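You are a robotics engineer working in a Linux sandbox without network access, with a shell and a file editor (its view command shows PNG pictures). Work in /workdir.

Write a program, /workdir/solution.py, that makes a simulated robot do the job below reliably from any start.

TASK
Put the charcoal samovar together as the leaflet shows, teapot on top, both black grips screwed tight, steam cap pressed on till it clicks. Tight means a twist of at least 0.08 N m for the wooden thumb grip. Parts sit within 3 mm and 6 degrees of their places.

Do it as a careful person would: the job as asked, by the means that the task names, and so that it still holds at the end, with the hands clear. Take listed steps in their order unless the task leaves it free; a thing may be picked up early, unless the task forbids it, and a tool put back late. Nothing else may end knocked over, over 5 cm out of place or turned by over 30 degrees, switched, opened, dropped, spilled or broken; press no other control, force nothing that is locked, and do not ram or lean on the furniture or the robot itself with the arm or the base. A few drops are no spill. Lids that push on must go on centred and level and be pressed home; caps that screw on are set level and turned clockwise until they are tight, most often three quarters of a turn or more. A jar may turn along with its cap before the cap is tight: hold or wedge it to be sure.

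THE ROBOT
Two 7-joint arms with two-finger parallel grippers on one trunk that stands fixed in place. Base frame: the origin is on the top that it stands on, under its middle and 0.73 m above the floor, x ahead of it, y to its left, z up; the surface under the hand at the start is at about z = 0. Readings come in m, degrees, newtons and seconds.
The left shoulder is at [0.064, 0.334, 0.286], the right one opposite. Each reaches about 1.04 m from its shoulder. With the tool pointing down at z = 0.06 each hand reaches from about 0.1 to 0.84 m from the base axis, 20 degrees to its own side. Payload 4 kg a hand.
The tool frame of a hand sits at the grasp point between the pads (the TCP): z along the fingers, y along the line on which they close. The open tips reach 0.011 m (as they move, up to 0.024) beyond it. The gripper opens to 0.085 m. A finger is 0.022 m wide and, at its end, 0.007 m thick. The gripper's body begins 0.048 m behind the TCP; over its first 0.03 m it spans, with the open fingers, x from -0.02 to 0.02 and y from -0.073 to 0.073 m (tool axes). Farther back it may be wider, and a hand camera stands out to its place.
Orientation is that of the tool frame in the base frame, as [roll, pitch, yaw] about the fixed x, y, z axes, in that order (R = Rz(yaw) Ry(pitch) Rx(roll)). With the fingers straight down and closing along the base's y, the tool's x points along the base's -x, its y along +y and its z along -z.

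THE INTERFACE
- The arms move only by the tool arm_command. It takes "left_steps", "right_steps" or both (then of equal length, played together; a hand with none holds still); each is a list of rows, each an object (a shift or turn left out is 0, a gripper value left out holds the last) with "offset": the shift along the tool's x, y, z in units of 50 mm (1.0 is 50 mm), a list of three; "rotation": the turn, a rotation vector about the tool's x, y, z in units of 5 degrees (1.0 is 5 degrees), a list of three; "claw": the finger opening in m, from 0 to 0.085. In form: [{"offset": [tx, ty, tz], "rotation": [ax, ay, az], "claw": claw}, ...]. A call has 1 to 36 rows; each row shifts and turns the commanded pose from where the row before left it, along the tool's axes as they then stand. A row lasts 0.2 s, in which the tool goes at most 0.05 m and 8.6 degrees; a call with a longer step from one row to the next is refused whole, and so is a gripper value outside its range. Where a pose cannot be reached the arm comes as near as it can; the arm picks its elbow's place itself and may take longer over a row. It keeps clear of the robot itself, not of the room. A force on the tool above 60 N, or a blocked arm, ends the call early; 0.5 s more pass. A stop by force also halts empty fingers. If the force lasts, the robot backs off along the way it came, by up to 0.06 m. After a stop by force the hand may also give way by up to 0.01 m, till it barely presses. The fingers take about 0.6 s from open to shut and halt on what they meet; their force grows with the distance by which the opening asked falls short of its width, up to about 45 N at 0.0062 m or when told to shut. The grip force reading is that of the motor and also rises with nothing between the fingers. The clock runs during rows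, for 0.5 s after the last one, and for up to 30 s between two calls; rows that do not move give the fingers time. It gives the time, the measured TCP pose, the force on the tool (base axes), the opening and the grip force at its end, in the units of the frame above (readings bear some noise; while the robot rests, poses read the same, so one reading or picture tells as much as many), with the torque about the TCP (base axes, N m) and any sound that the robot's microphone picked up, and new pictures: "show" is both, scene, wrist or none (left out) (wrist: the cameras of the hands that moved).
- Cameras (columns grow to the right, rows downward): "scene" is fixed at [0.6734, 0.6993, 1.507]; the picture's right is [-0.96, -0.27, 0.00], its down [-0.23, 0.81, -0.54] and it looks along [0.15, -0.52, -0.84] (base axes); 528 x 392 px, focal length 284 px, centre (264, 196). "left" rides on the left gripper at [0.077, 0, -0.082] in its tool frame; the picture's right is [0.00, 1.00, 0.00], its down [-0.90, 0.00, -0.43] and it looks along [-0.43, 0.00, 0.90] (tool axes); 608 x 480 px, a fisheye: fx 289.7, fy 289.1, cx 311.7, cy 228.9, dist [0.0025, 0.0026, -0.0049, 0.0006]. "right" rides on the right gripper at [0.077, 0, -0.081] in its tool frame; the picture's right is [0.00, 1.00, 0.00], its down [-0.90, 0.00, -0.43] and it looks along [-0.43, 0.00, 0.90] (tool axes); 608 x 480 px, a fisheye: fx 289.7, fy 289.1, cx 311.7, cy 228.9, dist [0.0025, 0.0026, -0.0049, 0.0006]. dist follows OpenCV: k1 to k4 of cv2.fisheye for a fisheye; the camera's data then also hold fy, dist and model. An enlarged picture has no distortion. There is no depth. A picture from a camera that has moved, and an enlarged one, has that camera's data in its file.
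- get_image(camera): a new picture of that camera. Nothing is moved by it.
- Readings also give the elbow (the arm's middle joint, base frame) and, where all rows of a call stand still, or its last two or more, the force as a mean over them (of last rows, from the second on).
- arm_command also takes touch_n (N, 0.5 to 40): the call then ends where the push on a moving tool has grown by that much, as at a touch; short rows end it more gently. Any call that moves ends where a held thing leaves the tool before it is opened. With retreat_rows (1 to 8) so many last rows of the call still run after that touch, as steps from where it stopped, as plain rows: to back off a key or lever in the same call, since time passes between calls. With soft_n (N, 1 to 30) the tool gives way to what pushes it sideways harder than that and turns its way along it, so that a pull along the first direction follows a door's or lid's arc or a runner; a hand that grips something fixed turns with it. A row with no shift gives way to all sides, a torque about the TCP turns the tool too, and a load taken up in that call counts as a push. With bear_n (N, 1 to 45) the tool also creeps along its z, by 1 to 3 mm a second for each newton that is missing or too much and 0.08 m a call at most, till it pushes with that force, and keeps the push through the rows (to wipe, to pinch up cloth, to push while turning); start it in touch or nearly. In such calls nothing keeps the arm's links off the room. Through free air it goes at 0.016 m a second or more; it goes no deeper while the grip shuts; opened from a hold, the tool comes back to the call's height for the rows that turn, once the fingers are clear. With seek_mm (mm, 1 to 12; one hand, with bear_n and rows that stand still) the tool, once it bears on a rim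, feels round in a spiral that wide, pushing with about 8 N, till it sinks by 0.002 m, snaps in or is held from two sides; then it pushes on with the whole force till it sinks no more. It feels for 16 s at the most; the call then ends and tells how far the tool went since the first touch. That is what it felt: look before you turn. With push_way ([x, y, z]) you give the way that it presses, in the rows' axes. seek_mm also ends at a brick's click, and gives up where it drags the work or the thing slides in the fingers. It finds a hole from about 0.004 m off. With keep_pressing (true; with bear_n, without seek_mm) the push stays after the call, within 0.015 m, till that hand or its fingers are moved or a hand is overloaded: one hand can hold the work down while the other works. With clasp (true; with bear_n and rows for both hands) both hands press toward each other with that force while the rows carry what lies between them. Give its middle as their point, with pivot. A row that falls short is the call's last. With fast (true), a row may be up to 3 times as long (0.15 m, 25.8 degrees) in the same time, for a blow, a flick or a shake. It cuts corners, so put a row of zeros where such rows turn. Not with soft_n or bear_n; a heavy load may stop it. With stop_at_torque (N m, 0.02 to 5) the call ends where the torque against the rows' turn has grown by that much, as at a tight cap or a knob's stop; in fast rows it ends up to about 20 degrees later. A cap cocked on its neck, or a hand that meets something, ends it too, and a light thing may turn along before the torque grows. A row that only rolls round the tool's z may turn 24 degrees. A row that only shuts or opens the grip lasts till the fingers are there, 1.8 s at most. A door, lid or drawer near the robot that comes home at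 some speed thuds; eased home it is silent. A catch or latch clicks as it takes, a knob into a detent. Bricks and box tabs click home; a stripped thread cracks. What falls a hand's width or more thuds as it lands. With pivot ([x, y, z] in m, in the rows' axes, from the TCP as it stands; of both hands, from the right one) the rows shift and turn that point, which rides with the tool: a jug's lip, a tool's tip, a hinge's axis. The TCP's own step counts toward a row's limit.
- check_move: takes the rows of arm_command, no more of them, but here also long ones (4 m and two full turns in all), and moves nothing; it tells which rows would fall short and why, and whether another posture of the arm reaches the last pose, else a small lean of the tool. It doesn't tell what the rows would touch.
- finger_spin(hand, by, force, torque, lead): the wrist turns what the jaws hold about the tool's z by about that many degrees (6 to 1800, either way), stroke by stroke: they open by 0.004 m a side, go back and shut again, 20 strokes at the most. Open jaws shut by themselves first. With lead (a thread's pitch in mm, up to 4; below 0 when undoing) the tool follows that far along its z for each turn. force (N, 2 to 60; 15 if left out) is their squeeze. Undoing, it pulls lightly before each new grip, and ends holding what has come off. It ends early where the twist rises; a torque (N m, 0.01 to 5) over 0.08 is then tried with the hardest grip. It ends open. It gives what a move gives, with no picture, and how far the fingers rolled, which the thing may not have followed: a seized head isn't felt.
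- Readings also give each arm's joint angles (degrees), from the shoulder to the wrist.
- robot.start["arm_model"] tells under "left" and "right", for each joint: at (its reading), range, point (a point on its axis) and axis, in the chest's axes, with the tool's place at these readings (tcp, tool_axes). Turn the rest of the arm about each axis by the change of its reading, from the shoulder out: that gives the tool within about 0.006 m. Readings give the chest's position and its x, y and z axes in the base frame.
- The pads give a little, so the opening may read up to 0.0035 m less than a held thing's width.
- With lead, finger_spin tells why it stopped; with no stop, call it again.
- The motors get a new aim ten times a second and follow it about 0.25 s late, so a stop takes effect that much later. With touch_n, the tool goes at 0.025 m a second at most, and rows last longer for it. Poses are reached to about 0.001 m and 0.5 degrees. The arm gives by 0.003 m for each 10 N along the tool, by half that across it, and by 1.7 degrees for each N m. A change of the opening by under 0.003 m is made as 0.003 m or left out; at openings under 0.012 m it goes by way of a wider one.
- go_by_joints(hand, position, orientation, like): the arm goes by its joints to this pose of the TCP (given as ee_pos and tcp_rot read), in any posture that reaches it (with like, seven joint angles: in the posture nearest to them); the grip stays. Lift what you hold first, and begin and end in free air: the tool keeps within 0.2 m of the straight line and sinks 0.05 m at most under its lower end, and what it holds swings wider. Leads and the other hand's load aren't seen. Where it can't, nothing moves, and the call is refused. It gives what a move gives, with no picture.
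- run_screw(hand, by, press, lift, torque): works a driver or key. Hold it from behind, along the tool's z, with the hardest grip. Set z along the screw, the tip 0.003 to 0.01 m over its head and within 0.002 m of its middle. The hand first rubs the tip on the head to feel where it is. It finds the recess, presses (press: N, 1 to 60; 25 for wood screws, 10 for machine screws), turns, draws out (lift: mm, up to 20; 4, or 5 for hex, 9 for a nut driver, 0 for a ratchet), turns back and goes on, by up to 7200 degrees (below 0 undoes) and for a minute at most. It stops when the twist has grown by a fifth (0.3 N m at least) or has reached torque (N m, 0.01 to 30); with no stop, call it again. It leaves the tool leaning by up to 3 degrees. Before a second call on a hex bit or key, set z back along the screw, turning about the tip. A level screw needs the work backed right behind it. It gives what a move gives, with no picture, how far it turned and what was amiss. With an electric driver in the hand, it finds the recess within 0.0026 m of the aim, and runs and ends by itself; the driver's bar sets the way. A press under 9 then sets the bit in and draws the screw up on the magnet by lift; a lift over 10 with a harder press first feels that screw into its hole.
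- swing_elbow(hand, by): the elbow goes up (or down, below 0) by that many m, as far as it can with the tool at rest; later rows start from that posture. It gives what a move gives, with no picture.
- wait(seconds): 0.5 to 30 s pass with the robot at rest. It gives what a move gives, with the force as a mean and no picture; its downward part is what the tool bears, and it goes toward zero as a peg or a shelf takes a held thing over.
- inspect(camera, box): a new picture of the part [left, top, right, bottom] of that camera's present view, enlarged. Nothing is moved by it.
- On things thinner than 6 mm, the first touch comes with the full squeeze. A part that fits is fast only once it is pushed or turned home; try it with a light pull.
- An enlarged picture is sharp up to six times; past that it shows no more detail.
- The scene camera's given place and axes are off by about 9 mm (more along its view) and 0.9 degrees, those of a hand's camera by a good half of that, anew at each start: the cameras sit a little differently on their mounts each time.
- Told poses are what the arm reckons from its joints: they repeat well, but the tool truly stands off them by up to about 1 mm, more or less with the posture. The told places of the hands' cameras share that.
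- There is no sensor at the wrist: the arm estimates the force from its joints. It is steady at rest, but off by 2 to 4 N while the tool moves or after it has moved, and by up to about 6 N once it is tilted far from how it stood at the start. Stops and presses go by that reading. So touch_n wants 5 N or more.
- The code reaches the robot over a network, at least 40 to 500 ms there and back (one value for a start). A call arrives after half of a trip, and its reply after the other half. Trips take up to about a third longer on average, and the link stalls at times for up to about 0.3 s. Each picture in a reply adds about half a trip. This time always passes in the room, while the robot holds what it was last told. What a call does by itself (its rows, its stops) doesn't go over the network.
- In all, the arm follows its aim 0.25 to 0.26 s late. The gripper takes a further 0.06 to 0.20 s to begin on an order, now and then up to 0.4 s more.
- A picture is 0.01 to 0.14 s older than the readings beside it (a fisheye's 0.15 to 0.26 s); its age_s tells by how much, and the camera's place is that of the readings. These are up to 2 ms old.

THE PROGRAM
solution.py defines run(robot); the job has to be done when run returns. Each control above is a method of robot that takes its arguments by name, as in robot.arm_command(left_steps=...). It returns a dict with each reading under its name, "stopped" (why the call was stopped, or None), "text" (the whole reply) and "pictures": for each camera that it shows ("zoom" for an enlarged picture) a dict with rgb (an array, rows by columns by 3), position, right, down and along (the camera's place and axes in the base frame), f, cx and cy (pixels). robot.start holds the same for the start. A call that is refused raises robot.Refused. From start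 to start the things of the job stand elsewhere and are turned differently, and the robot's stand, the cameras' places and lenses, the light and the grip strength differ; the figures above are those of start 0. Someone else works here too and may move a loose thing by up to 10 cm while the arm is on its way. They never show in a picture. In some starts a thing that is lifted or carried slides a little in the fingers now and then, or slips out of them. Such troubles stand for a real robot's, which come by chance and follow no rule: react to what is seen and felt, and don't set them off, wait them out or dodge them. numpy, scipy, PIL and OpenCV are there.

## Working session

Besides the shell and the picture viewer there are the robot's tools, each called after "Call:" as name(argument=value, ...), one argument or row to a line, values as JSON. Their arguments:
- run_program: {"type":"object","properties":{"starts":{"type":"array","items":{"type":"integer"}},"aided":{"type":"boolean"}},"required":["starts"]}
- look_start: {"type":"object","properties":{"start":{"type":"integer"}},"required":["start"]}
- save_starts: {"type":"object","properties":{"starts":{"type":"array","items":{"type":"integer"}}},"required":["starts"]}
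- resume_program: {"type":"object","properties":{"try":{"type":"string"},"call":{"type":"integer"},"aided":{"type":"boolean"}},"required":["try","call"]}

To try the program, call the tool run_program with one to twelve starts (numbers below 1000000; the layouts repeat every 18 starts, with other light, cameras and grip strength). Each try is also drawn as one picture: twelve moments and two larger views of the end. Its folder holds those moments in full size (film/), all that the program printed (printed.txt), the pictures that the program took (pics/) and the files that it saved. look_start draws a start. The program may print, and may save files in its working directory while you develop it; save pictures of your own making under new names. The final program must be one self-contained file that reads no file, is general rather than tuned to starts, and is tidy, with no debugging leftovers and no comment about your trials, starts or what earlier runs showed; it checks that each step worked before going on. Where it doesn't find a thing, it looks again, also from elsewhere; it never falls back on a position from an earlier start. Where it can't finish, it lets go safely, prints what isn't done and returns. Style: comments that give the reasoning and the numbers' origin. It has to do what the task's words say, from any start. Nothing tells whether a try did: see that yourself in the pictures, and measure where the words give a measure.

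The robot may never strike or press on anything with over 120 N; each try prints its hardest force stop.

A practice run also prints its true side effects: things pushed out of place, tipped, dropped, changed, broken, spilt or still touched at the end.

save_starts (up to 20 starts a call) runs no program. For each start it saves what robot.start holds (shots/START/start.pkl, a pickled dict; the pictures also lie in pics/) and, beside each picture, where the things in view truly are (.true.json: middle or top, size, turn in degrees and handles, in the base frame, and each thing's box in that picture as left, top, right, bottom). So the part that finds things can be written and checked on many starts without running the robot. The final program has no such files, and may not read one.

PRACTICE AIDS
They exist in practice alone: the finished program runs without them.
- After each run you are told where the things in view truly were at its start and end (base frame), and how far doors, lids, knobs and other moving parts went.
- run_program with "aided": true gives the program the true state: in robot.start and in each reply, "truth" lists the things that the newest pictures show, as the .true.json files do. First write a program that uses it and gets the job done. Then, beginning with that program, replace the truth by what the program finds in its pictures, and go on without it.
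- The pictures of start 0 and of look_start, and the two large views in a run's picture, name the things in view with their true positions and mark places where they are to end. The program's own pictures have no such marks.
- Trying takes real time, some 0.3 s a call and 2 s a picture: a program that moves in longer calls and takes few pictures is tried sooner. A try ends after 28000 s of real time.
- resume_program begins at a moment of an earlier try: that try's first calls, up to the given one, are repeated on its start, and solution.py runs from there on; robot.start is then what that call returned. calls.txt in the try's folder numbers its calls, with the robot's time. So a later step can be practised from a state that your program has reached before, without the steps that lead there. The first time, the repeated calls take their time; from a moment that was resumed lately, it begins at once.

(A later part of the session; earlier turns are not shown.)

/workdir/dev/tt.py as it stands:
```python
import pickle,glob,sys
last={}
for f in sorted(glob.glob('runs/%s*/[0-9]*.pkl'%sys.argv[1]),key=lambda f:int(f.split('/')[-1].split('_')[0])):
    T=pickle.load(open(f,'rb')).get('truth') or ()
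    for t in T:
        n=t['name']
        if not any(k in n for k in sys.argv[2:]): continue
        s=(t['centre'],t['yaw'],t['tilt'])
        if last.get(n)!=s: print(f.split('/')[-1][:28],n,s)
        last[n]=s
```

```bash
cd /workdir; cat dev/src/60_scene.py dev/src/65_eyes.py
```

```text
# ---------------------------------------------------------------- the table, and ways across it

class Scene:
    """What is known to stand where, and how an arm gets about among it."""

    def __init__(self, robot):
        self.robot, self.random = robot, np.random.default_rng(0)
        self.arms = [Arm(robot, "left"), Arm(robot, "right")]
        self.body, self.parts = samovar_set()
        self.key, self.cover, *self.grips, self.cap = self.parts[:5]
        self.pot = self.parts[7]
        self.board, self.peg, self.leaflet = furnishings()
        self.refused = []  # (arm, pose) that the arm turned out not to reach
        # The robot's own feet: one under each shoulder, and its mast at the origin.
        self.posts = [Thing("post", Shape([rod((0, 0, 0), (0, 0, 340), 52)]), shift(place * (1, 1, 0)))
                      for place in (np.zeros(3), *(arm.shoulder for arm in self.arms))]

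    def things(self, *but):
        """All that stands somewhere known, apart from the board."""
        carried = [arm.load for arm in self.arms]
        carried += [part for part in self.parts if part.mounted and part.host in carried]
        return [thing for thing in (self.body, *self.parts, self.peg, self.leaflet, *self.posts)
                if thing.pose is not None and thing not in (*but, *carried)]

    def riders(self, thing):
        return [part for part in self.parts if part.mounted and part.host is thing]

    def move(self, thing, pose):
        """Notes a new pose of a thing, and takes what is mounted on it along."""
        for part in self.riders(thing):
            self.move(part, pose @ inverse(thing.pose) @ part.pose)
        thing.pose = pose

    def with_fittings(self, thing):
        """A thing as one with the pieces mounted on it whose places do not hang on how any part has turned."""
        carried, whole = [thing], {"edged": list(thing.shape.edged), "tubes": list(thing.shape.tubes)}
        members = {thing}
        for part in self.parts:  # hosts come before what they carry
            if part.mounted and not part.doubted and part.host in carried:
                carried.append(part)
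                for kind, pieces in whole.items():
                    for profile, pose in getattr(part.shape, kind):
                        pose = inverse(thing.pose) @ part.pose @ pose
                        if (part.round and part.host is thing) or apart(pose[:3, 3], 0) < 5 * MM:
                            pieces.append((profile, pose))
                            members.add(part)
        whole = Thing(thing.name, Shape(*whole.values(), blunt=thing.shape.blunt / DEG), thing.pose)
        whole.members = members
        return whole

    def gap(self, points, things):
        """The least distance of each group of points (last two axes) from the things, up to FAR."""
        flat = points.reshape(-1, 3)
        gap, low, high = np.full(len(flat), FAR), flat.min(0), flat.max(0)
        for thing in things:
            if np.linalg.norm(thing.middle - np.clip(thing.middle, low, high)) < thing.shape.radius + FAR:
                gap = np.minimum(gap, thing.shape.distance(carry(inverse(thing.pose), flat)))
        return gap.reshape(points.shape[:-1]).min(-1)

    def ground(self, points, margin=2 * MM):
        """The height of the table or the board under points; the board counts as margin wider."""
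        if self.leaflet.pose is None:  # until the tallest thing has been found, it may stand anywhere
            return np.full(points.shape[:-1], self.leaflet.shape.high[2])
        return BOARD_TOP * (np.abs(carry(inverse(self.board.pose), points)[..., :2]) < BOARD_HALF + margin).all(-1)

    def height(self, points):
        """The least height of each group of points over the ground."""
        return (points[..., 2] - self.ground(points)).min(-1)

    def route(self, arm, goal):
        """Clear curves to goal, as the pulls on their control points, the shortest first."""
        random = np.random.default_rng(0)
        across = (goal[:3, 3] - arm.pose[:3, 3]) * (1, 1, 0) / 3
        choices = []
        for size in np.linspace(0, 1, 160):
            # Most curves rise first and come down last; some also bow sideways, round what is too tall to cross.
            bow = size * random.normal(0, 0.14, 3) * (1, 1, 0)
            pulls = [bow + size * (random.normal(0, 0.04, 3) + random.uniform(0, 0.45) * Z)
                     + random.uniform(0, min(1, 4 * size)) * sign * across for sign in (-1, 1)]
            path = arm.curve(goal, 40, *pulls)
            run = np.cumsum([0, *np.linalg.norm(np.diff(path[:, :3, 3], axis=0), axis=1)])
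            strain = arm.strain(path[2:])
            if np.isfinite(strain).all():
                choices.append((run[-1] + 0.05 * strain.mean(), pulls, path, run))
        for _, pulls, path, run in sorted(choices, key=lambda choice: choice[0]):
            points = arm.bulk(path)
            gap = np.minimum(self.gap(points, self.things()), self.height(points))
            # A way keeps 25 mm off everything, except where its ends are nearer than that.
            needed = np.minimum(np.minimum(gap[0] + 0.25 * run, gap[-1] + 0.25 * (run[-1] - run)) - 2 * MM, 25 * MM)
            if (gap >= needed).all():
                yield pulls

    def travel(self, arm, goal, onward=()):
        """Takes the hand to goal by a clear way, if it can go on from there through the poses onward."""
        for pulls in itertools.islice(self.route(arm, goal), 4):
            if arm.can_follow(np.array([*arm.curve(goal, 21, *pulls)[1:], *onward])):
                self.go_along(arm, arm.curve(goal, 1501, *pulls), [goal, *onward][-1])
                return True
        return False

    def go_along(self, arm, path, purpose):
        """Follows a path. If the arm is blocked, it backs off, and the pose that it was bound for is given up."""
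        # As the hand turns, the elbow may swing out by 90 degrees. Where the forearm could then touch something,
        # the arm halts every five rows to lift the elbow.
        points = arm.forearm_points(path[::30], (-90, -70, -50, 50, 70, 90))
        risky = np.minimum(self.gap(points, self.things()), self.height(points)) < 20 * MM
        effort, halts = rows_needed(path), []
        for k in 30 * np.flatnonzero(risky[1:]):
            if not halts or effort[k + 30] - effort[halts[-1]] > 5:
                halts.append(k)
        for begin, end in itertools.pairwise(sorted({0, *halts, len(path) - 1})):
            if begin in halts:
                arm.lift_elbow()
            try:
                arm.follow(path[begin:end + 1])
            except Trouble:
                if "left the tool" not in arm.reply["stopped"]:
                    self.refused.append((arm, purpose))
                    done = np.abs(path - arm.pose).sum((1, 2)).argmin()
                    arm.follow(path[done::-1][:500], PACE / 2)
                raise
        if risky[-1]:
            arm.lift_elbow()

    def step_back(self):
        """Takes both hands from their start, level and over everything, to near home, and sets the joints in order."""
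        for arm in self.arms:
            arm.follow(arm.curve(frame(arm.pose[:3, :3], arm.home[:3, 3] * (1, 0.8, 1)), 500))
            arm.unwind()

    def go_home(self, arm):
        if not self.travel(arm, arm.home):
            raise Trouble(f"the {arm.side} arm finds no way home")

    def reach(self, arm, goal, onward=()):
        """Travels with the other arm out of the way. If no way leads there, it tries again from home, unwound."""
        for other in self.arms:
            if other is not arm and np.linalg.norm(other.pose[:3, 3] - other.home[:3, 3]) > 0.03:
                self.go_home(other)
        if self.travel(arm, goal, onward):
            return True
        self.go_home(arm)
        if not arm.load:
            arm.unwind()
        return self.travel(arm, goal, onward)

    def vantage(self, point, distance, radius=0.02, arms=None, unlike=()):
        """Takes a camera to where it sees a ball round point from about that distance; returns its arm.

        It looks as nearly straight down as is easy, and at least 25 degrees otherwise than the views in unlike.
        """
        random, count, choices = self.random, 1500, []
        for arm in arms or self.arms:
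            slant = random.uniform(0, 50 * DEG, count)
            back = np.sin(slant)[:, None] * level(random.uniform(0, 2 * np.pi, count)) + np.outer(np.cos(slant), Z)
            eyes = point + back * distance * random.uniform(0.9, 1.3, (count, 1))
            lean = random.normal(0, 12 * DEG, (count, 3)) * (1, 1, 0) + 0.5 * np.cross(-Z, -back)
            tools = tool_pose(eyes, heading(point - arm.shoulder) + random.uniform(-2.4, 2.4, count), lean)
            tools = tools @ shift(-MOUNT[:3, 3])
            # The picture is free from about 20 degrees outward of the fingers' line to 30 inward, where they show.
            x, y, z = np.einsum("nij,ni->jn", tools[:, :3, :3], -back)
            spare = np.minimum(25 * DEG - np.abs(np.arctan2(x, z) + 5 * DEG), 40 * DEG - np.abs(np.arctan2(y, z)))
            good = (spare > min(radius / distance, 18 * DEG)) & (self.height(carry(tools, [0.03 * Z])) > 0.015)
            for view in unlike:
                good &= angle_between(back, view.camera[:3, 3] - point) > 25 * DEG
            tools, eyes = tools[good], eyes[good]
            cost = (arm.strain(tools) + (slant[good] / (35 * DEG)) ** 2 + (lean_of(tools) / (50 * DEG)) ** 2
                    + 4 * np.linalg.norm(eyes - point, axis=1) + 1.5 * apart(tools[:, :3, 3], arm.pose[:3, 3])
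                    + 0.2 * np.linalg.norm(rotation_vector(inverse(arm.pose) @ tools), axis=1))
            choices += [(c, arm, tool, eye) for c, tool, eye in zip(cost, tools, eyes) if np.isfinite(c)]
        others = [thing for thing in self.things() if np.linalg.norm(thing.middle - point) > 0.01]
        choices = sorted(choices, key=lambda choice: choice[0])[:150]
        for k, (cost, arm, tool, eye) in enumerate(choices):
            sight = self.gap(np.linspace(point + 0.04 * unit(eye - point), eye, 25), others)
            choices[k] = (cost + 60 * max(min(radius, FAR) - sight, 0), arm, tool)
        clear = ((arm, tool) for _, arm, tool in sorted(choices, key=lambda choice: choice[0])
                 if self.gap(arm.bulk(tool), self.things()) > 20 * MM)
        for arm, tool in itertools.islice(clear, 6):
            if self.reach(arm, tool):
                return arm
        raise Trouble("no place to look from is within reach")


# ---------------------------------------------------------------- keeping track of things by sight

THERE = 0.35  # a thing meets 0.5 to 0.9 of its edges where it is expected, and under 0.15 when it is gone


def spread(across, up, tilt, spin):
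    """How far a thing may be off: in mm across and along its axis, in degrees of tilt and about its axis."""
    return np.array([across * MM, across * MM, up * MM, tilt * DEG, tilt * DEG, spin * DEG])


class Eyes(Scene):
    def aim(self, views, thing, pose):
        """Tells the views which things stand in the way of one that is looked for at pose."""
        middle = carry(pose, thing.shape.middle)
        placed = [(other, other.pose) for other in self.things(*thing.members)]
        placed += [(arm.load, arm.pose @ arm.held) for arm in self.arms if arm.load not in (None, thing)]
        for view in views:
            eye, view.blockers = view.camera[:3, 3], []
            for other, at in placed:
                centre = carry(at, other.shape.middle)
                closest = eye + np.clip((centre - eye) @ (middle - eye) / np.sum((middle - eye) ** 2), 0, 1) * (middle - eye)
                if len(other.shape.bands) and np.linalg.norm(centre - closest) < other.shape.radius + thing.shape.radius:
                    view.blockers.append((other.shape, inverse(view.camera) @ at))

    def refit(self, thing, views, pose, allowed, reach=0.0, pivot=None):
        """Fits a thing near pose. With reach, its place in the last view is first searched for that far around."""
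        self.aim(views, thing, pose)
        pivot = pose @ shift(thing.shape.middle[2] * Z) if pivot is None else pivot
        # Coarse rounds draw a fit in from farther, but may also draw a good one off to a neighbouring edge.
        starts = [(FINE, np.zeros(6)), (COARSE + FINE, np.zeros(6))]
        for guess in search(thing.shape, views[-1], [pose], reach, 0.6 * MM, 1) if reach else ():
            found = carry(guess, thing.shape.middle)
            moved, ray = (found - np.array([carry(pose, thing.shape.middle), views[-1].camera[:3, 3]])) @ pivot[:3, :3]
            # The search cannot tell depth, so the likeliest place on the line of sight is taken.
            weighted = ray / (allowed[:3] + 1e-6) ** 2
            starts.append((COARSE + FINE, np.r_[moved - ray * (moved @ weighted) / (ray @ weighted), 0, 0, 0]))
        return max((fit(thing.shape, views, pose, allowed, widths, pivot, x) for widths, x in starts),
                   key=lambda match: match.share)

    def spun(self, thing, views, pose, most=180):
        """The pose turned about its axis, by up to most degrees, to where the thing's details fit best."""
        core, details = thing.shape.split()
        self.aim(views, thing, pose)
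        for view in views:
            view.blockers.append((core, inverse(view.camera) @ pose))
        # Steps of 2 degrees bring a detail 55 mm off the axis to within 1 mm of its place.
        guesses = pose @ standing((0, 0, 0), np.arange(-most, most, 2) * DEG)
        turns = {round(heading((inverse(pose) @ guess)[:3, 0]) / DEG) for view in views
                 for guess in search(details, view, guesses, 1.2 * MM, 1.2 * MM, 8)}
        # The first round reaches 1.5 mm to each side in the closest view.
        scale = max(view.f / np.linalg.norm(view.camera[:3, 3] - pose[:3, 3]) for view in views)
        widths = np.geomspace(max(1.2 * MM * scale, 4), 1, 7)
        matches = [fit(details, views, pose @ turn(Z * angle * DEG), spread(0.5, 0.5, 0, 3), widths)
                   for angle in sorted(turns | {0})]
        self.aim(views, thing, pose)
        best = max(matches, key=lambda match: match.merit, default=Match(pose, 0, 0))
        return pose @ turn(Z * heading((inverse(pose) @ best.pose)[:3, 0]))

    def calibrate(self, arm):
        """Measures how the arm's camera sits on its mount, from four views of the open body. Returns these."""
        body, views, seen = self.body, [], []
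        top = carry(body.pose, 0.18 * Z)
        outward = heading(top - arm.shoulder)
        # Rolling the hand shows the mount's sideways error and tilt; shifting it shows the error in its roll.
        for roll, beside in ((-100, 0.04), (-10, -0.05), (10, 0.05), (100, -0.04)):
            yaw = outward + roll * DEG
            position = top + 0.12 * Z + beside * level(yaw + np.pi / 2)
            position -= max(0, apart(position, arm.shoulder) - 0.6) * level(outward)
            if self.reach(arm, tool_pose(position, yaw)):
                view = arm.look(top - 0.02 * Z, 0.125)
                match = self.refit(body, [view], body.pose, spread(15, 15, 1.5, 3), 30 * MM)
                if match.share > 0.5:
                    views.append(view)
                    seen.append(inverse(view.camera) @ match.pose)
        if len(views) < 3:
            raise Trouble(f"the {arm.side} camera does not make out the body")

        def place(x, view):
            return inverse(view.told @ nudge(x[6:])) @ body.pose @ nudge(x[:6])

        marks = np.array([(0, 0, 200), (0, 70, 165), (70, -40, 165), (-70, -40, 165)]) * MM
        allowed = np.r_[spread(20, 0, 0, 5), spread(8, 12, 1, 1)]
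        x = allowed * least_squares(lambda u: np.r_[u, np.ravel([
            carry(place(allowed * u, view), marks) - carry(pose, marks) for view, pose in zip(views, seen)]) / (0.3 * MM)],
            np.zeros(12)).x
        x, share, _ = solve(body.shape, views, place, allowed, FINE, x)
        if share < 0.5:
            raise Trouble(f"the {arm.side} camera's views of the body do not agree")
        arm.fix, body.pose = nudge(x[6:]), body.pose @ nudge(x[:6])
        return views

    def check_standing(self, thing, views, reach, turning, alone=False):
        """Looks for a thing that stands flat at a known height and may have turned by about turning degrees.

        If it is still there, its pose is brought up to date.
        """
        whole, pose = thing if alone else self.with_fittings(thing), thing.pose
        if turning > 5 and not thing.round:
            pose = self.spun(whole, views, pose, turning)
        match = self.refit(whole, views, pose, spread(2, 0, 0, 0 if thing.round else min(turning, 2)), reach)
        if match.share > THERE:
            self.move(thing, match.pose)
        return match.share > THERE

    def check_body(self, arm, turning):
        """Measures the body from where the hand is, which cancels the error of the arm's reckoning around there."""
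        view = arm.look(carry(self.body.pose, 0.16 * Z), 0.135)
        return self.check_standing(self.body, [view], 15 * MM, turning), view

    def check_load(self, arm):
        """Measures how the part lies in the fingers: the pads fix it along y, but it may slide and tip between them."""
        part = arm.load
        view = arm.look(carry(arm.pose @ arm.held, part.shape.middle), part.shape.radius + 12 * MM)
        pose, pivot = arm.pose @ arm.held, arm.pose @ shift((tip_reach(arm.opening) - 5 * MM) * Z)
        allowed = np.r_[np.array([2, 0.5, 1]) * MM, np.array([0.3, 3, 0.5]) * DEG]
        match = self.refit(part, [view], pose, allowed, 5 * MM, pivot)
        if match.share < 0.6:
            tipped = pivot @ turn(np.outer(np.arange(-48, 49, 6) * DEG, Y)) @ inverse(pivot) @ pose
            for guess in search(part.shape, view, tipped, 12 * MM, 1 * MM, 5):
                # The search cannot tell depth, so the part is put back between the pads before it is fitted.
                guess = shift(pivot[:3, 1] * (pivot[:3, 1] @ (pose - guess)[:3, 3])) @ guess
                other = fit(part.shape, [view], guess, allowed * (2, 1, 4, 1, 2, 1), COARSE + FINE, pivot)
                if other.share > match.share + 0.05:
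                    match = other
        if match.share < THERE:
            raise Trouble("it is not seen in the fingers")
        arm.held = inverse(arm.pose) @ match.pose
```

```bash
cd /workdir; python dev/tt.py 044_start115 "leaf infuser" "brewing teapot" "samovar body" "teapot crown" | tail -30; ls runs/044_start115 | head -30; ls runs/044_start115/pics | tail -40; cat dev/src/30_parts.py
```

```text
003_samovar_body.pkl teapot crown ([0.235, 0.14, 0.035], -166.0, 0)
003_samovar_body.pkl brewing teapot ([0.315, -0.023, 0.045], 155.0, 0)
003_samovar_body.pkl leaf infuser ([0.44, 0.216, 0.031], -135.0, 0)
129_held_teapot_crown.pkl teapot crown ([0.235, 0.14, 0.094], -166.0, 0)
130_samovar_body.pkl teapot crown ([0.447, -0.176, 0.253], -172.0, 0)
133_held_teapot_crown.pkl teapot crown ([0.508, -0.175, 0.253], -172.0, 0)
134_teapot_crown.pkl teapot crown ([0.507, -0.176, 0.22], -172.0, 0)
138_held_brewing_teapot.pkl brewing teapot ([0.315, -0.023, 0.105], 155.0, 0)
140_samovar_body.pkl brewing teapot ([0.606, -0.276, 0.32], -141.0, 2)
144_held_brewing_teapot.pkl brewing teapot ([0.506, -0.176, 0.29], -141.0, 2)
145_brewing_teapot.pkl brewing teapot ([0.506, -0.175, 0.27], -141.0, 0)
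148_held_leaf_infuser.pkl leaf infuser ([0.44, 0.216, 0.09], -135.0, 0)
149_samovar_body.pkl leaf infuser ([0.446, -0.156, 0.339], -140.0, 0)
152_held_leaf_infuser.pkl leaf infuser ([0.506, -0.175, 0.339], -140.0, 0)
153_leaf_infuser.pkl leaf infuser ([0.505, -0.177, 0.285], -141.0, 0)
001_glance_left.jpg
001_glance_left.pkl
002_glance_right.jpg
002_glance_right.pkl
003_samovar_body.jpg
003_samovar_body.pkl
004_glance_left.jpg
004_glance_left.pkl
005_samovar_body.jpg
005_samovar_body.pkl
006_glance_left.jpg
006_glance_left.pkl
007_samovar_body.jpg
007_samovar_body.pkl
008_samovar_body.jpg
008_samovar_body.pkl
009_glance_left.jpg
009_glance_left.pkl
010_samovar_body.jpg
010_samovar_body.pkl
011_samovar_body.jpg
011_samovar_body.pkl
012_samovar_body.jpg
012_samovar_body.pkl
013_samovar_body.jpg
013_samovar_body.pkl
014_glance_right.jpg
014_glance_right.pkl
015_glance_right.jpg
015_glance_right.pkl
536_zoom.json
536_zoom.png
541_zoom.json
541_zoom.png
545_zoom.json
545_zoom.png
546_zoom.json
546_zoom.png
549_zoom.json
549_zoom.png
554_zoom.json
554_zoom.png
557_zoom.json
557_zoom.png
560_zoom.json
560_zoom.png
563_zoom.json
563_zoom.png
566_zoom.json
566_zoom.png
570_zoom.json
570_zoom.png
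573_zoom.json
573_zoom.png
576_zoom.json
576_zoom.png
580_zoom.json
580_zoom.png
583_zoom.json
583_zoom.png
586_zoom.json
586_zoom.png
590_zoom.json
590_zoom.png
593_zoom.json
593_zoom.png
596_zoom.json
596_zoom.png
599_zoom.json
599_zoom.png


# ---------------------------------------------------------------- the samovar set (mm, measured from pictures)

BOARD_TOP = 12 * MM
BOARD_HALF = np.array([460, 165]) * MM

# An upright stretch, on the part's axis or x beside it, that the pads may pinch in any of turns about it.
Hold = namedtuple("Hold", "low high width turns x", defaults=[spins(24), 0])


class Thing:
    """Something on the table. pose (foot of its axis, z up along it) is None until it has been found."""

    def __init__(self, name, shape, pose=None):
        self.name, self.shape, self.pose = name, shape, pose
        self.round, self.large = len(shape.pieces) == 1, shape.radius > 50 * MM
        self.turns = spins(1)  # the turns about its axis in which it is as good as in any other
        self.members = {self}  # the things that its shape takes in
        self.doubted = False  # it has to be looked at before its pose is trusted

    @property
    def middle(self):
        return carry(self.pose, self.shape.middle)


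class Part(Thing):
    """A loose part and where it belongs: at seat in its host's axes, in any of turns about its own axis.

    It first meets the host entry mm above that and is let go drop mm above it. A part that has to be screwed or
    pressed home comes to rest proud mm above its seat at first.
    """

    def __init__(self, name, shape, holds, host, seat, entry, turns=spins(24), drop=0, proud=0):
        super().__init__(name, shape)
        self.holds, self.host, self.seat, self.turns = holds, host, shift(np.array(seat) * MM), turns
        self.entry, self.drop, self.proud = entry * MM, drop * MM, proud * MM
        self.mounted = self.fast = False  # it has been put on its seat; it has been screwed or pressed home there
        self.last_seen, self.placings, self.strokes = None, 0, 0

    @property
    def done(self):
        return self.mounted and not self.doubted and (self.fast or not self.proud)

    def forget(self):
        self.last_seen, self.pose, self.mounted, self.doubted = self.middle, None, False, False

    def suppose_seated(self):
        self.pose, self.mounted, self.doubted = self.seats()[0], True, True

    def due(self):
        """Where it belongs if every part under it sits exactly."""
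        return (self.host.due() if isinstance(self.host, Part) else self.host.pose) @ self.seat

    def seats(self):
        """Its places on the host as that stands. A round host may stand in any turn, so the body's heading counts."""
        footing = self.host.pose
        if self.host.round:
            footing = standing(footing[:3, 3], heading(self.due()[:3, 0]))
        return footing @ self.seat @ self.turns


def samovar_set():
    """The body, and the loose parts in the leaflet's order. The tap points along -y, the handles lie on the x axis."""
    body = Thing("samovar body", Shape(
        [lathe([67.8, 85, 71.4, 85, 71.4, 152, 73.4, 153.5, 71.9, 165, 67.8, 165]),
         lathe([15.8, 60, 19, 60, 19, 200, 15.8, 200]),
         lathe([0, 70, 11, 70, 11, 98, 7.2, 98, 6.1, 96.8, 6.1, 76, 0, 76], (0, -100, 0)),
         rod((98, -23.7, 145), (98, 23.7, 145), 7.1), rod((-98, -23.7, 145), (-98, 23.7, 145), 7.1)],
        [lathe([0, 48, 40, 50, 58, 60, 68, 74, 71, 85, 67.8, 85, 55, 66, 0, 62]),
         rod((0, -70, 84), (0, -91, 84), 6.3), *bent_rod([(0, -109, 82), (0, -122, 82), (0, -128, 77), (0, -130, 60)], 4.6)],
        blocks=[block((-52, -52, 0), (52, 52, 50)), block((66, -30, 120), (102, 30, 146)),
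                block((-102, -30, 120), (-66, 30, 146))]))
    bow = [lathe([4.45, 0, 5.7, -2.17, 8.2, -2.17, 9.45, 0, 8.2, 2.17, 5.7, 2.17], at, Y)
           for at in ((-8, 0, 38), (8, 0, 38), (0, 0, 50))]
    key = Part("tap key", Shape([lathe([0, 0, 4, 0, 5.5, 1.5, 5.5, 20, 9, 20, 9, 24, 4, 24, 4, 32, 0, 32]), *bow],
                                blunt=65),
               [Hold(53, 59, 4.3, spins(2)), Hold(36, 40, 34.9, spins(4)[1::2])],
               body, (0, -100, 78), 20, spins(2))
    studs = [lathe([0, 11, 2.4, 11, 2.4, 18.6, 1.5, 19.4, 0, 19.4], (x, 0, 0)) for x in (-55, 55)]
    vent = lathe([0, 11, 4.2, 11, 4.2, 18.8, 0, 18.8], (0, -55, 0))
    cover = Part("ring cover", Shape([lathe([19.8, 5.5, 65.4, 5.5, 65.4, 0, 67.3, 0, 67.3, 5.5, 74, 5.5, 74, 8.5,
                                             60, 11.6, 25, 11.6, 25, 25.6, 19.8, 25.6]), *studs, vent]),
                 [Hold(13, 25.6, 50)], body, (0, 0, 159.5), 36, spins(1))
    grips = [Part(f"{side} thumb grip", Shape([lathe([2.75, 0, 8, 0, 6.3, 6, 10.7, 11, 11.5, 21, 8, 25.1, 0, 26,
                                                      0, 10, 2.75, 10])]),
                  [Hold(14, 21.1, 23)], cover, (x, 0, 11.6), 7.8, proud=2) for side, x in (("left", -55), ("right", 55))]
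    cap = Part("steam cap", Shape([lathe([5.3, 0, 8, 0, 8, 14, 5, 17, 0, 17, 0, 12, 4.5, 12, 4.5, 1])]),
               [Hold(0, 14, 16)], cover, (0, -55, 11.6), 7.2, proud=5)
    damper = Part("chimney damper", Shape([lathe([0, 0, 14.2, 0, 15.2, 1, 15.2, 8, 18.5, 8, 18.5, 11, 7, 11, 7, 23,
                                                  5, 25, 0, 25])]),
                  [Hold(11, 23, 14), Hold(8, 11, 37)], body, (0, 0, 192), 8)
    crown = Part("teapot crown", Shape([lathe([20.4, 0, 23.5, 0, 23.5, 18, 29, 30, 29, 46, 25.7, 46, 25.05, 40,
                                               20.4, 40])]),
                 [Hold(30, 46, 58)], body, (0, 0, 185), 18)
    handle = [(x, 0, z) for x, z in ((-35, 50), (-55.4, 54.7), (-63.5, 52.5), (-68.4, 45.3), (-68.1, 33.4), (-62, 25.3),
                                     (-39, 21.6))]
    spout = [(41, 0, 26.7), (56, 0, 34.3), (62.4, 0, 54.3), (70, 0, 62)]
    pot = Part("brewing teapot", Shape([lathe([0, 0, 24, 0, 24, 4, 30, 10, 39.3, 20, 42.7, 27, 43.4, 34, 42.2, 41,
                                               37.3, 48, 33.4, 53.5, 26, 59, 26, 64, 21.9, 64, 21.9, 57, 34, 45, 38.5, 33,
                                               35, 21, 24, 9, 0, 5])],
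                                       bent_rod(handle, 4.6) + bent_rod(spout, 5.1)),
               [Hold(21, 31, 9.5, spins(2)[1:], -60)], crown, (0, 0, 40), 6, spins(1))
    infuser = Part("leaf infuser", Shape([lathe([0, 0, 18.8, 0, 20.8, 2, 20.8, 35, 25.5, 35, 25.5, 37, 18.1, 37,
                                                 18.1, 3, 0, 3])]),
                   [Hold(35, 37, 51), Hold(2, 30, 41.6)], pot, (0, 0, 29), 35, drop=5)
    lid = Part("teapot cover", Shape([lathe([0, 0, 16.5, 0, 17.7, 1.2, 17.7, 7, 25.5, 7, 25.5, 10, 7, 16, 7, 26,
                                             4, 29, 0, 29])]),
               [Hold(16, 26, 14), Hold(7, 10, 51)], infuser, (0, 0, 30), 7)
    return body, [key, cover, *grips, cap, damper, crown, pot, infuser, lid]


BOARD_CORNERS = np.array([(-460, -165, 12), (460, -165, 12), (460, 165, 12), (-460, 165, 12)])
LEAFLET_CORNERS = np.array([(-210, 0, 5), (210, 0, 5), (210, 153, 264.5), (-210, 153, 264.5)])


def furnishings():
    """The board, the wooden peg that stands on it, and the leaflet; origins lie on the table, x along the long side."""
    board = Shape(wires=list(zip(BOARD_CORNERS, np.roll(BOARD_CORNERS, 1, 0))),
                  blocks=[block(BOARD_CORNERS[0] * (1, 1, 0), BOARD_CORNERS[2])])
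    peg = Shape([lathe([0, 0, 12, 0, 12, 24, 7.1, 24, 6.1, 23, 6.1, 4, 0, 4])])
    leaflet = Shape(wires=list(zip(LEAFLET_CORNERS, np.roll(LEAFLET_CORNERS, 1, 0))),
                    blocks=[block((-214, -0.5, 0), (214, 40, 305), shift(5 * MM * Z) @ turn(-X * 30.5 * DEG))])
    return Thing("board", board), Thing("peg", peg), Thing("leaflet", leaflet)
```

```bash
cd /workdir; cat dev/src/67_find.py dev/src/50_arm.py
```

```text
# ---------------------------------------------------------------- finding things

# The ground on which parts are looked for, in the board's axes, at about the height of a part's middle.
FIELD = np.stack(np.meshgrid(np.arange(-0.56, 0.56, CELL), np.arange(-0.27, 0.27, CELL), [0.022]), -1)[:, :, 0]


class Finder(Eyes):
    def __init__(self, robot):
        super().__init__(robot)
        self.glances = [(arm, arm.view(arm.lens)) for arm in self.arms]

    def get_bearings(self):
        """Finds the body, measures both cameras' mounts on it, then finds the board and the leaflet."""
        self.glances += [(arm, arm.glance()) for arm in self.arms]
        self.find_body([view for _, view in self.glances])
        close = []
        for arm in self.arms:
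            close += [(arm, view) for view in self.calibrate(arm)]
            self.glances.append((arm, arm.glance()))
        for arm, view in self.glances + close:
            view.camera = view.told @ arm.fix
        # Only the tap tells the body's front from its back, and any one view may hide it.
        body, views = self.body, [view for _, view in close]
        body.pose = max(body.pose @ spins(2), key=lambda pose: fit(body.shape, views, pose, spread(1, 1, 0, 1), FINE).merit)
        views = [view for _, view in self.glances]
        poses = table_poses(range(0, 180, 5))
        bears_body = (np.abs(carry(inverse(poses), [self.body.pose[:3, 3]])[:, 0, :2]) < BOARD_HALF).all(1)
        self.find_flat(self.board, BOARD_CORNERS, poses[bears_body], views)
        # The leaflet stands to be read: behind one of the board's edges, and facing the board.
        poses = table_poses(range(0, 360, 6))
        ahead, foot = (np.abs(carry(inverse(self.board.pose) @ poses, [(0, -d, 0)])[:, 0, :2]) for d in (0.25, 0))
        self.find_flat(self.leaflet, LEAFLET_CORNERS, poses[(ahead < BOARD_HALF).all(1) & (foot > BOARD_HALF).any(1)], views)

    def find_body(self, views):
        """The body is the one tall brass thing: all pictures are less pale just inside its wall than just outside."""
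        shape = self.body.shape if self.body.pose is None else self.with_fittings(self.body).shape
        poses, ring = table_poses([0], BOARD_TOP), level(np.arange(12) * 30 * DEG)

        def wall(width):
            return [np.concatenate([r * ring + h * Z for h in (0.09, 0.15)]) for r in (0.08 + width, 0.071 - width)]

        for attempt in range(6):
            pose = roughly(views, wall, poses)
            arm = self.vantage(carry(pose, 0.15 * Z), 0.26, 0.12)
            view = arm.look(carry(pose, 0.15 * Z), 0.16)
            match = max((fit(shape, [view], guess, spread(15, 10, 1, 5))
                         for guess in search(shape, view, pose @ spins(36), 0.06, 2.5 * MM, 8)),
                        key=lambda match: match.merit)
            if match.share > 0.5:
                self.move(self.body, upright(match.pose, BOARD_TOP))
                return
            views = [*views, arm.glance()]
            if attempt % 2:  # each place gets two looks
                poses = poses[apart(poses[:, :3, 3], pose[:3, 3]) > 0.06]
        raise Trouble("the body is not found")

    def keep_track_of_body(self):
        """Looks at the body from above, and finds it anew if it has been moved. Returns the arm that looked."""
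        for _ in range(3):
            arm = self.vantage(carry(self.body.pose, 0.16 * Z), 0.28, 0.12)
            seen, view = self.check_body(arm, 2)
            if seen:
                return arm, view
            self.find_body([arm.glance()])
        raise Trouble("the body is not where it seems to be")

    def find_flat(self, thing, corners, poses, views):
        """Finds the board or the leaflet, and looks at it from elsewhere until another look changes nothing."""
        last, near = np.full(3, np.inf), []
        for _ in range(8):
            pose = roughly(views, lambda width: border(corners * MM, width), poses)
            match = fit(thing.shape, views, pose, spread(10, 0, 0, 2), COARSE + FINE, pose)
            middle = carry(match.pose, thing.shape.middle)
            if apart(middle, last) < 0.03:
                # Whole pictures meet 0.3 to 0.7 of the outline at the right place, and about 0.1 at a wrong one.
                if match.share > 0.2:
                    thing.pose = match.pose
                    return
                poses = poses[apart(carry(poses, [thing.shape.middle])[:, 0], middle) > 0.05]
            last, near = middle, [self.vantage(middle, 0.42, 0.15, unlike=near).glance()]
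            views += near
        raise Trouble(f"the {thing.name} is not found")

    def proposals(self, view):
        """Which cells of the field a whole picture shows well, and the spots there that nothing known explains."""
        to_camera, ground = inverse(view.camera), carry(self.board.pose, FIELD)
        known = covered(view, [carry(to_camera @ thing.pose, cloud) for thing in self.things()
                               for cloud in thing.shape.clouds], 2)
        pixels = view.project(ground)
        shown = sample(view.free * ~known, pixels, cv2.INTER_NEAREST) > 0
        # A spot near the picture's border or the fingers is left for a view that shows the whole of it.
        whole = sample(cv2.erode(view.free, np.ones((51, 51), np.uint8)), pixels, cv2.INTER_NEAREST) > 0
        near = shown & whole & (angle_between(view.camera[:3, 3] - ground, Z) < 40 * DEG)
        return near, [(contrast, ground[tuple(cell)])
                      for contrast, cell in blobs(sample(log_colours(view.rgb, 0.7), pixels), shown) if near[tuple(cell)]]

    def find(self, wanted, around=None):
        """Looks over the table, from around outward, until the wanted things have been found."""
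        ground = carry(self.board.pose, FIELD)
        beyond = np.linalg.norm(np.maximum(np.abs(FIELD[..., :2]) - BOARD_HALF, 0), axis=2)
        likely = np.exp(-beyond / 0.04) * (1 if around is None else np.exp(-apart(ground, around) / 0.1))
        for faintest, distance in ((0.2, 0.33), (0.12, 0.27), (0.07, 0.3)):
            unseen = likely.copy()
            for _ in range(10):
                if all(thing.pose is not None for thing in wanted):
                    return
                taken = self.gap(ground[::4, ::4, None] + np.outer([0, 0.06, 0.12], Z), self.things()) < 0.02
                unseen *= ~np.kron(taken, np.ones((4, 4), bool))[:len(unseen)]
                worth = cv2.GaussianBlur(unseen, (0, 0), 0.07 / CELL) * (unseen > 0) * self.random.uniform(0.9, 1, unseen.shape)
                point = ground[np.unravel_index(worth.argmax(), worth.shape)]
                unseen[apart(ground, point) < 0.04] = 0
                arm = self.vantage(point, distance, 0.1)
                view, tried = arm.glance(), []
                near, spots = self.proposals(view)
                unseen[near] = 0
                while any(thing.pose is None for thing in wanted):
                    spots = [spot for spot in spots if spot[0] > faintest and all(apart(spot[1], p) > 0.02 for p in tried)]
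                    if not spots or len(tried) > 11:
                        break
                    tried.append(spots[0][1])
                    if self.identify(arm, tried[-1]):
                        spots = self.proposals(view)[1]

    def identify(self, arm, point):
        """Looks closely at a spot, for the two large parts first. Returns whether a missing thing was found there."""
        for large, radius in ((True, 0.13), (False, 0.07)):
            missing = [thing for thing in (*self.parts, self.peg) if thing.pose is None and thing.large == large]
            if missing:
                view = arm.look(point, radius)
                match, thing = max(((self.recognise(thing, view, point), thing) for thing in missing),
                                   key=lambda pair: pair[0].merit * pair[0].sure)
                if match.sure:
                    thing.pose = match.pose
                    return True
        return False

    def recognise(self, thing, view, point):
        """The best fit of a thing that rests on the ground and covers point: standing, upside down, or anyhow."""
        shape, eye = thing.shape, view.camera[:3, 3]
        scale = view.f / np.linalg.norm(point - eye)
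        blur = np.clip(shape.radius / 18, 1 * MM, 3 * MM)
        widths = np.geomspace(max(0.1 * shape.radius * scale, 4), 1.5, 7)
        if thing.large:
            groups = [([Z], 36, 3), (directions(80)[1:6], 12, 3)]  # these can only be picked up when nearly upright
        else:
            groups = [([Z], 36, 3), ([-Z], 12, 1), (directions(200 if thing.round else 110)[1:-1], 10, 14)]
        self.aim([view], thing, shift(point - shape.middle))
        finalists = [Match(shift(point), 0, 0)]
        for axes, count, keep in groups:
            turns = spins(1) if thing.round else spins(count)[:count // len(thing.turns)]
            ways = (np.array([swing(Z, axis) for axis in axes])[:, None] @ turns).reshape(-1, 4, 4)
            found = search(shape, view, shift(point) @ ways @ shift(-shape.middle), 0.8 * shape.radius + 6 * MM, blur, keep)
            if len(axes) == 1:
                found = [frame((swing(pose[:3, 2], axes[0]) @ pose)[:3, :3], pose[:3, 3]) for pose in found]
            rough = [self.rest_fit(thing, view, there, widths, 9) for pose in found for there in self.settled(thing, pose, eye)]
            rough = [match for match in rough if self.covers(thing, view, match.pose, point)]
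            if rough:
                pose = max(rough, key=lambda match: match.merit).pose
                match = self.rest_fit(thing, view, pose, FINE)
                if thing.large and match.share > 0.4:
                    match = self.rest_fit(thing, view, self.spun(thing, [view], match.pose), FINE)
                finalists.append(match)
        return max(finalists, key=lambda match: match.worth)

    def examine(self, arm, part):
        """Looks at a loose part from where the hand is, and brings its pose up to date or forgets it."""
        view = arm.look(part.middle, part.shape.radius + 20 * MM)
        anew = self.recognise(part, view, part.middle)
        same = self.rest_fit(part, view, part.pose)
        match = anew if anew.sure and anew.worth > 1.03 * same.worth else same
        if match.share < 0.45:
            part.forget()
            raise Trouble("it is no longer where it was")
        part.pose = nearest(match.pose @ (spins(360) if part.round else part.turns), part.pose)

    def settled(self, thing, pose, eye):
        """The pose slid along the line of sight until the thing rests on the board, or on the table beside it."""
        ray = carry(pose, thing.shape.middle) - eye
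        for height in (BOARD_TOP, 0):
            there = shift(ray * (height - carry(pose, thing.shape.cloud)[:, 2].min()) / ray[2]) @ pose
            borne = self.ground(carry(there, thing.shape.middle), 4 * MM) > 0
            points = carry(there, thing.shape.cloud)
            if borne if height else (points[:, 2] - self.ground(points, -4 * MM)).min() > -4 * MM:
                yield there

    def rest_fit(self, thing, view, pose, widths=COARSE + FINE, spacing=5):
        """Fits a thing that rests on the ground: one that stands flat has a known height and no tilt."""
        allowed = spread(4, 0.3, 0, 0 if thing.round else 8) if is_flat(pose) else spread(4, 2, 8, 8)
        match = fit(thing.shape, [view], pose, allowed, widths, shift(carry(pose, thing.shape.middle[2] * Z)), spacing=spacing)
        # Resting on the ground tells its distance better than its size in the picture does.
        for there in self.settled(thing, match.pose, view.camera[:3, 3]):
            if alike(there, match.pose, 5 * MM, 1 * DEG):
                return match._replace(pose=there)
        return match

    def covers(self, thing, view, pose, point):
        """Whether the thing has room at pose, most of it would be in the picture, and in front of point or near it."""
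        if self.gap(carry(pose, thing.shape.cloud), self.things(thing)) < -6 * MM:
            return False
        pixels = view.project(carry(pose, thing.shape.cloud))
        beside = -cv2.pointPolygonTest(cv2.convexHull(pixels.astype(np.float32)), view.project(point), True)
        return view.sees(pixels).mean() > 0.6 and beside < 8 * MM * view.f / np.linalg.norm(point - view.camera[:3, 3])


# ---------------------------------------------------------------- one arm

UPPER_ARM, FOREARM, WRIST = 0.4209, 0.3144, 0.3096  # from the joints' places in robot.start["arm_model"]
PACE = 0.04  # m to a row in free air: four fifths of what is allowed


def lean_of(tools):
    return angle_between(tools[..., :3, 2], -Z)


def lean_and_yaw(poses):
    """Splits tool poses into the swing from straight down (a rotation vector) and the heading of x before it."""
    x, z = poses[..., :3, 0], poses[..., :3, 2]
    return (unit(np.cross(-Z, z)) * angle_between(-Z, z)[..., None],
            heading(x + x[..., 2:] / (1.0001 - z[..., 2:]) * (z - Z)))


def tool_pose(position, yaw, lean=np.zeros(3)):
    return shift(position) @ turn(lean) @ standing((0, 0, 0), yaw + np.pi) @ DOWN


def rows_needed(path, pace=PACE):
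    """How many rows it takes to each pose of a path, with at most pace (m) and 7.5 degrees to a row."""
    steps = inverse(path[:-1]) @ path[1:]
    return np.cumsum([0, *np.maximum(np.linalg.norm(steps[:, :3, 3], axis=1) / pace,
                                     np.linalg.norm(rotation_vector(steps), axis=1) / (7.5 * DEG))])


class Arm:
    def __init__(self, robot, side):
        self.robot, self.side = robot, side
        start = robot.start
        chest = frame(np.transpose(start["chest axes"]), start["chest position"])
        self.shoulder = carry(chest, start["arm_model"][side]["point"][1])
        self.lens = start["pictures"][side]
        self.fix = np.eye(4)  # the camera's true place in its told axes
        self.load = self.held = None  # the part in the fingers, and its pose in the tool's axes
        self.clicked = False
        # Home lies beside the work and above the leaflet, with every joint far from its end.
        outward = np.sign(self.shoulder[1]) * 25 * DEG
        self.home = tool_pose(self.shoulder + 0.42 * level(outward) + 0.085 * Z, outward)
        self.note(start)

    def note(self, reply):
        """Takes in a reply. Returns whether it ended at the touch or the twist that was asked for."""
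        self.reply, self.opening = reply, reply[self.side + "_opening"]
        axes = Rotation.from_euler("xyz", reply[self.side + "_tcp_rot"], degrees=True).as_matrix()
        self.pose = frame(axes, reply[self.side + "_ee_pos"])
        self.clicked |= any(sound in str(reply.get("heard")) for sound in ("snap", "click"))
        if reply["stopped"] and "asked" not in reply["stopped"]:
            raise Trouble(f"the {self.side} arm was stopped ({reply['stopped']})")
        return bool(reply["stopped"])

    def forearm(self, poses):
        """With the elbow up: the wrist's place as seen from the shoulder, and the direction from the elbow to it."""
        wrist = poses[..., :3, 3] - WRIST * poses[..., :3, 2] - self.shoulder
        span = np.linalg.norm(wrist, axis=-1, keepdims=True)
        pitch = np.arcsin(wrist[..., 2:] / span) - np.arccos(
            np.clip((span ** 2 + FOREARM ** 2 - UPPER_ARM ** 2) / (2 * span * FOREARM), -1, 1))
        return wrist, np.cos(pitch) * level(heading(wrist)) + np.sin(pitch) * Z

    def posture(self, poses):
        """The span from shoulder to wrist, the wrist's bearing and bend, and the tool's roll."""
        wrist, along = self.forearm(poses)
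        return (np.linalg.norm(wrist, axis=-1), heading(wrist), angle_between(along, poses[..., :3, 2]),
                wrap(lean_and_yaw(poses)[1] - heading(wrist)))

    def forearm_points(self, poses, swings=(-25, 0, 25)):
        """Points on the forearm (48 mm in radius), with the elbow swung aside from its top by each of swings."""
        wrist, along = self.forearm(poses)
        side = unit(np.cross(Z, wrist))
        grid = [(-back, *0.048 * level(t * DEG)[:2]) for back in np.arange(-0.03, FOREARM + 0.05, 0.04)
                for t in range(0, 360, 45)]
        points = grid @ np.stack([along, side, np.cross(side, along)], -2)
        return (self.shoulder + wrist)[..., None, :] + np.concatenate(
            [carry(turn(unit(wrist) * angle * DEG), points) for angle in swings], -2)

    def bulk(self, poses):
        """Points on the hand, its load and the forearm, for each of the tool's poses."""
        points = hand_points(self.opening, 14)
        if self.load:
            points = np.concatenate([points, carry(self.held, self.load.shape.cloud)])
        return np.concatenate([carry(poses, points), self.forearm_points(poses)], -2)

    def strain(self, poses):
        """How near tool poses come to the joints' ends: 0 at ease, about 1 at a limit, infinite beyond it."""
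        span, _, bend, roll = self.posture(poses)
        # The elbow's range gives spans of 0.25 to 0.735 m; the wrist bends by 117 and rolls by 175 degrees.
        room = np.array([(span - 0.26) / 0.05, (0.725 - span) / 0.04, (115 * DEG - bend) / (12 * DEG),
                         (165 * DEG - np.abs(roll)) / (80 * DEG)])
        return np.where((room > 0).all(0), (np.maximum(1 - room, 0) ** 2).sum(0), np.inf)

    def rows(self, poses):
        steps = inverse(np.array([self.pose, *poses[:-1]])) @ poses
        return [{"offset": list(offset / 0.05), "rotation": list(vector / (5 * DEG))}
                for offset, vector in zip(steps[:, :3, 3], rotation_vector(steps))]

    def command(self, rows, **options):
        return self.note(self.robot.arm_command(**{self.side + "_steps": rows}, **options))

    def can_follow(self, poses):
        return "fall short" not in self.robot.check_move(**{self.side + "_steps": self.rows(poses)})["text"]

    def curve(self, goal, count, first=np.zeros(3), second=np.zeros(3)):
        """Poses from here to goal along a cubic curve, whose two control points are pulled off the straight line."""
        u = np.linspace(0, 1, count)[:, None]
        ends = np.array([self.pose, goal])
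        (here, there), (leans, yaws), (_, bearings, _, rolls) = ends[:, :3, 3], lean_and_yaw(ends), self.posture(ends)
        position = here + u * (there - here) + 3 * u * (1 - u) * ((1 - u) * first + u * second)
        # Going by the wrist's roll, not by the shorter way round, keeps the last joint off its end.
        sweep = wrap(yaws[1] - yaws[0])
        if abs(sweep) > 20 * DEG:
            sweep = rolls[1] - rolls[0] + wrap(bearings[1] - bearings[0])
        return tool_pose(position, yaws[0] + u[:, 0] * sweep, leans[0] + u * (leans[1] - leans[0]))

    def follow(self, path, pace=PACE, **options):
        """Runs along a dense path. Returns whether a touch ended it."""
        effort = rows_needed(path, pace)
        ends = np.linspace(0, effort[-1], int(effort[-1] / 31) + 2)
        for begin, end in zip(ends, ends[1:]):
            # Two slower rows ease each end of a call, and two that stand still let the arm settle.
            count = int(end - begin) + 3
            speed = np.minimum(np.minimum(np.arange(1, count + 1), np.arange(count, 0, -1)), 3)
            marks = np.searchsorted(effort, begin + (end - begin) * np.cumsum(speed) / speed.sum() - 1e-9)
            if self.command(self.rows(path[marks]) + [{}] * 2, **options):
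                return True
        return False

    def slide(self, goal, pace=0.02, **options):
        """Goes straight to goal."""
        return self.follow(self.curve(goal, 1000), pace, **options)

    def sink(self, tool, high, low, pace, force):
        """Goes to high over tool and on down to low, or to a touch. It is one call, as each adds 0.3 mm of error."""
        path = np.concatenate([self.curve(raised(tool, high), 200), raised(tool, np.linspace(high, low, 800))])
        # A push that grows slowly may pass unfelt, but the arm yields to it and stays short of its aim.
        return self.follow(path, pace, touch_n=force) or self.pose[2, 3] > path[-1, 2, 3] + 2.5 * MM

    def roll(self, angle):
        """Rolls about the tool's z, at most 22 degrees to a row."""
        count = int(abs(angle) / (22 * DEG)) + 1
        self.command([{"rotation": [0, 0, angle / count / (5 * DEG)]}] * count + [{}])

    def fingers(self, opening):
        self.command([{"claw": float(min(opening, OPEN))}])

    def lift_elbow(self):
        """Swings the elbow back to its top, if it has strayed from there."""
        wrist, along = self.forearm(self.pose)
        if np.linalg.norm(self.shoulder + wrist - FOREARM * along - self.reply[self.side + "_elbow"]) > 0.07:
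            with contextlib.suppress(self.robot.Refused):  # it is as high as it can get
                self.note(self.robot.swing_elbow(hand=self.side, by=0.3))

    def unwind(self):
        """Goes home by the joints, into the posture with the elbow up and the wrist's roll in mid range."""
        angles = Rotation.from_matrix(self.home[:3, :3]).as_euler("xyz", degrees=True)
        self.note(self.robot.go_by_joints(hand=self.side, position=list(self.home[:3, 3]), orientation=list(angles),
                                          like=[-25, 15, 0, 80, 0, 85, 0]))

    def view(self, picture):
        view = View(picture, self.fix)
        hide_hand(view, self.opening)
        # The camera's told place is steadier than the tool's reading.
        self.pose = view.told @ inverse(MOUNT)
        return view

    def glance(self):
        return self.view(self.robot.get_image(camera=self.side)["pictures"][self.side])

    def look(self, point, radius):
        """An enlarged picture of the ball of that radius round point."""
        x, y, z = carry(inverse(self.pose @ MOUNT @ self.fix), point)
        # The fisheye maps angles off its axis evenly to pixels; a box under 102 px would show no more detail.
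        middle = [self.lens["cx"], self.lens["cy"]] + self.lens["f"] * np.arctan2(np.hypot(x, y), z) * unit([x, y])
        half = np.clip(1.08 * self.lens["f"] * np.arctan2(radius, np.linalg.norm([x, y, z])), 51, 220)
        middle = np.clip(middle, half, np.array(self.lens["rgb"].shape[1::-1]) - half)
        box = [int(v) for v in (*(middle - half), *(middle + half))]
        picture = self.robot.inspect(camera=self.side, box=box)["pictures"]["zoom"]
        # A very wide box, once straightened, shows less in its middle than the whole picture does.
        return self.view(picture) if picture["f"] > self.lens["f"] else self.glance()
```

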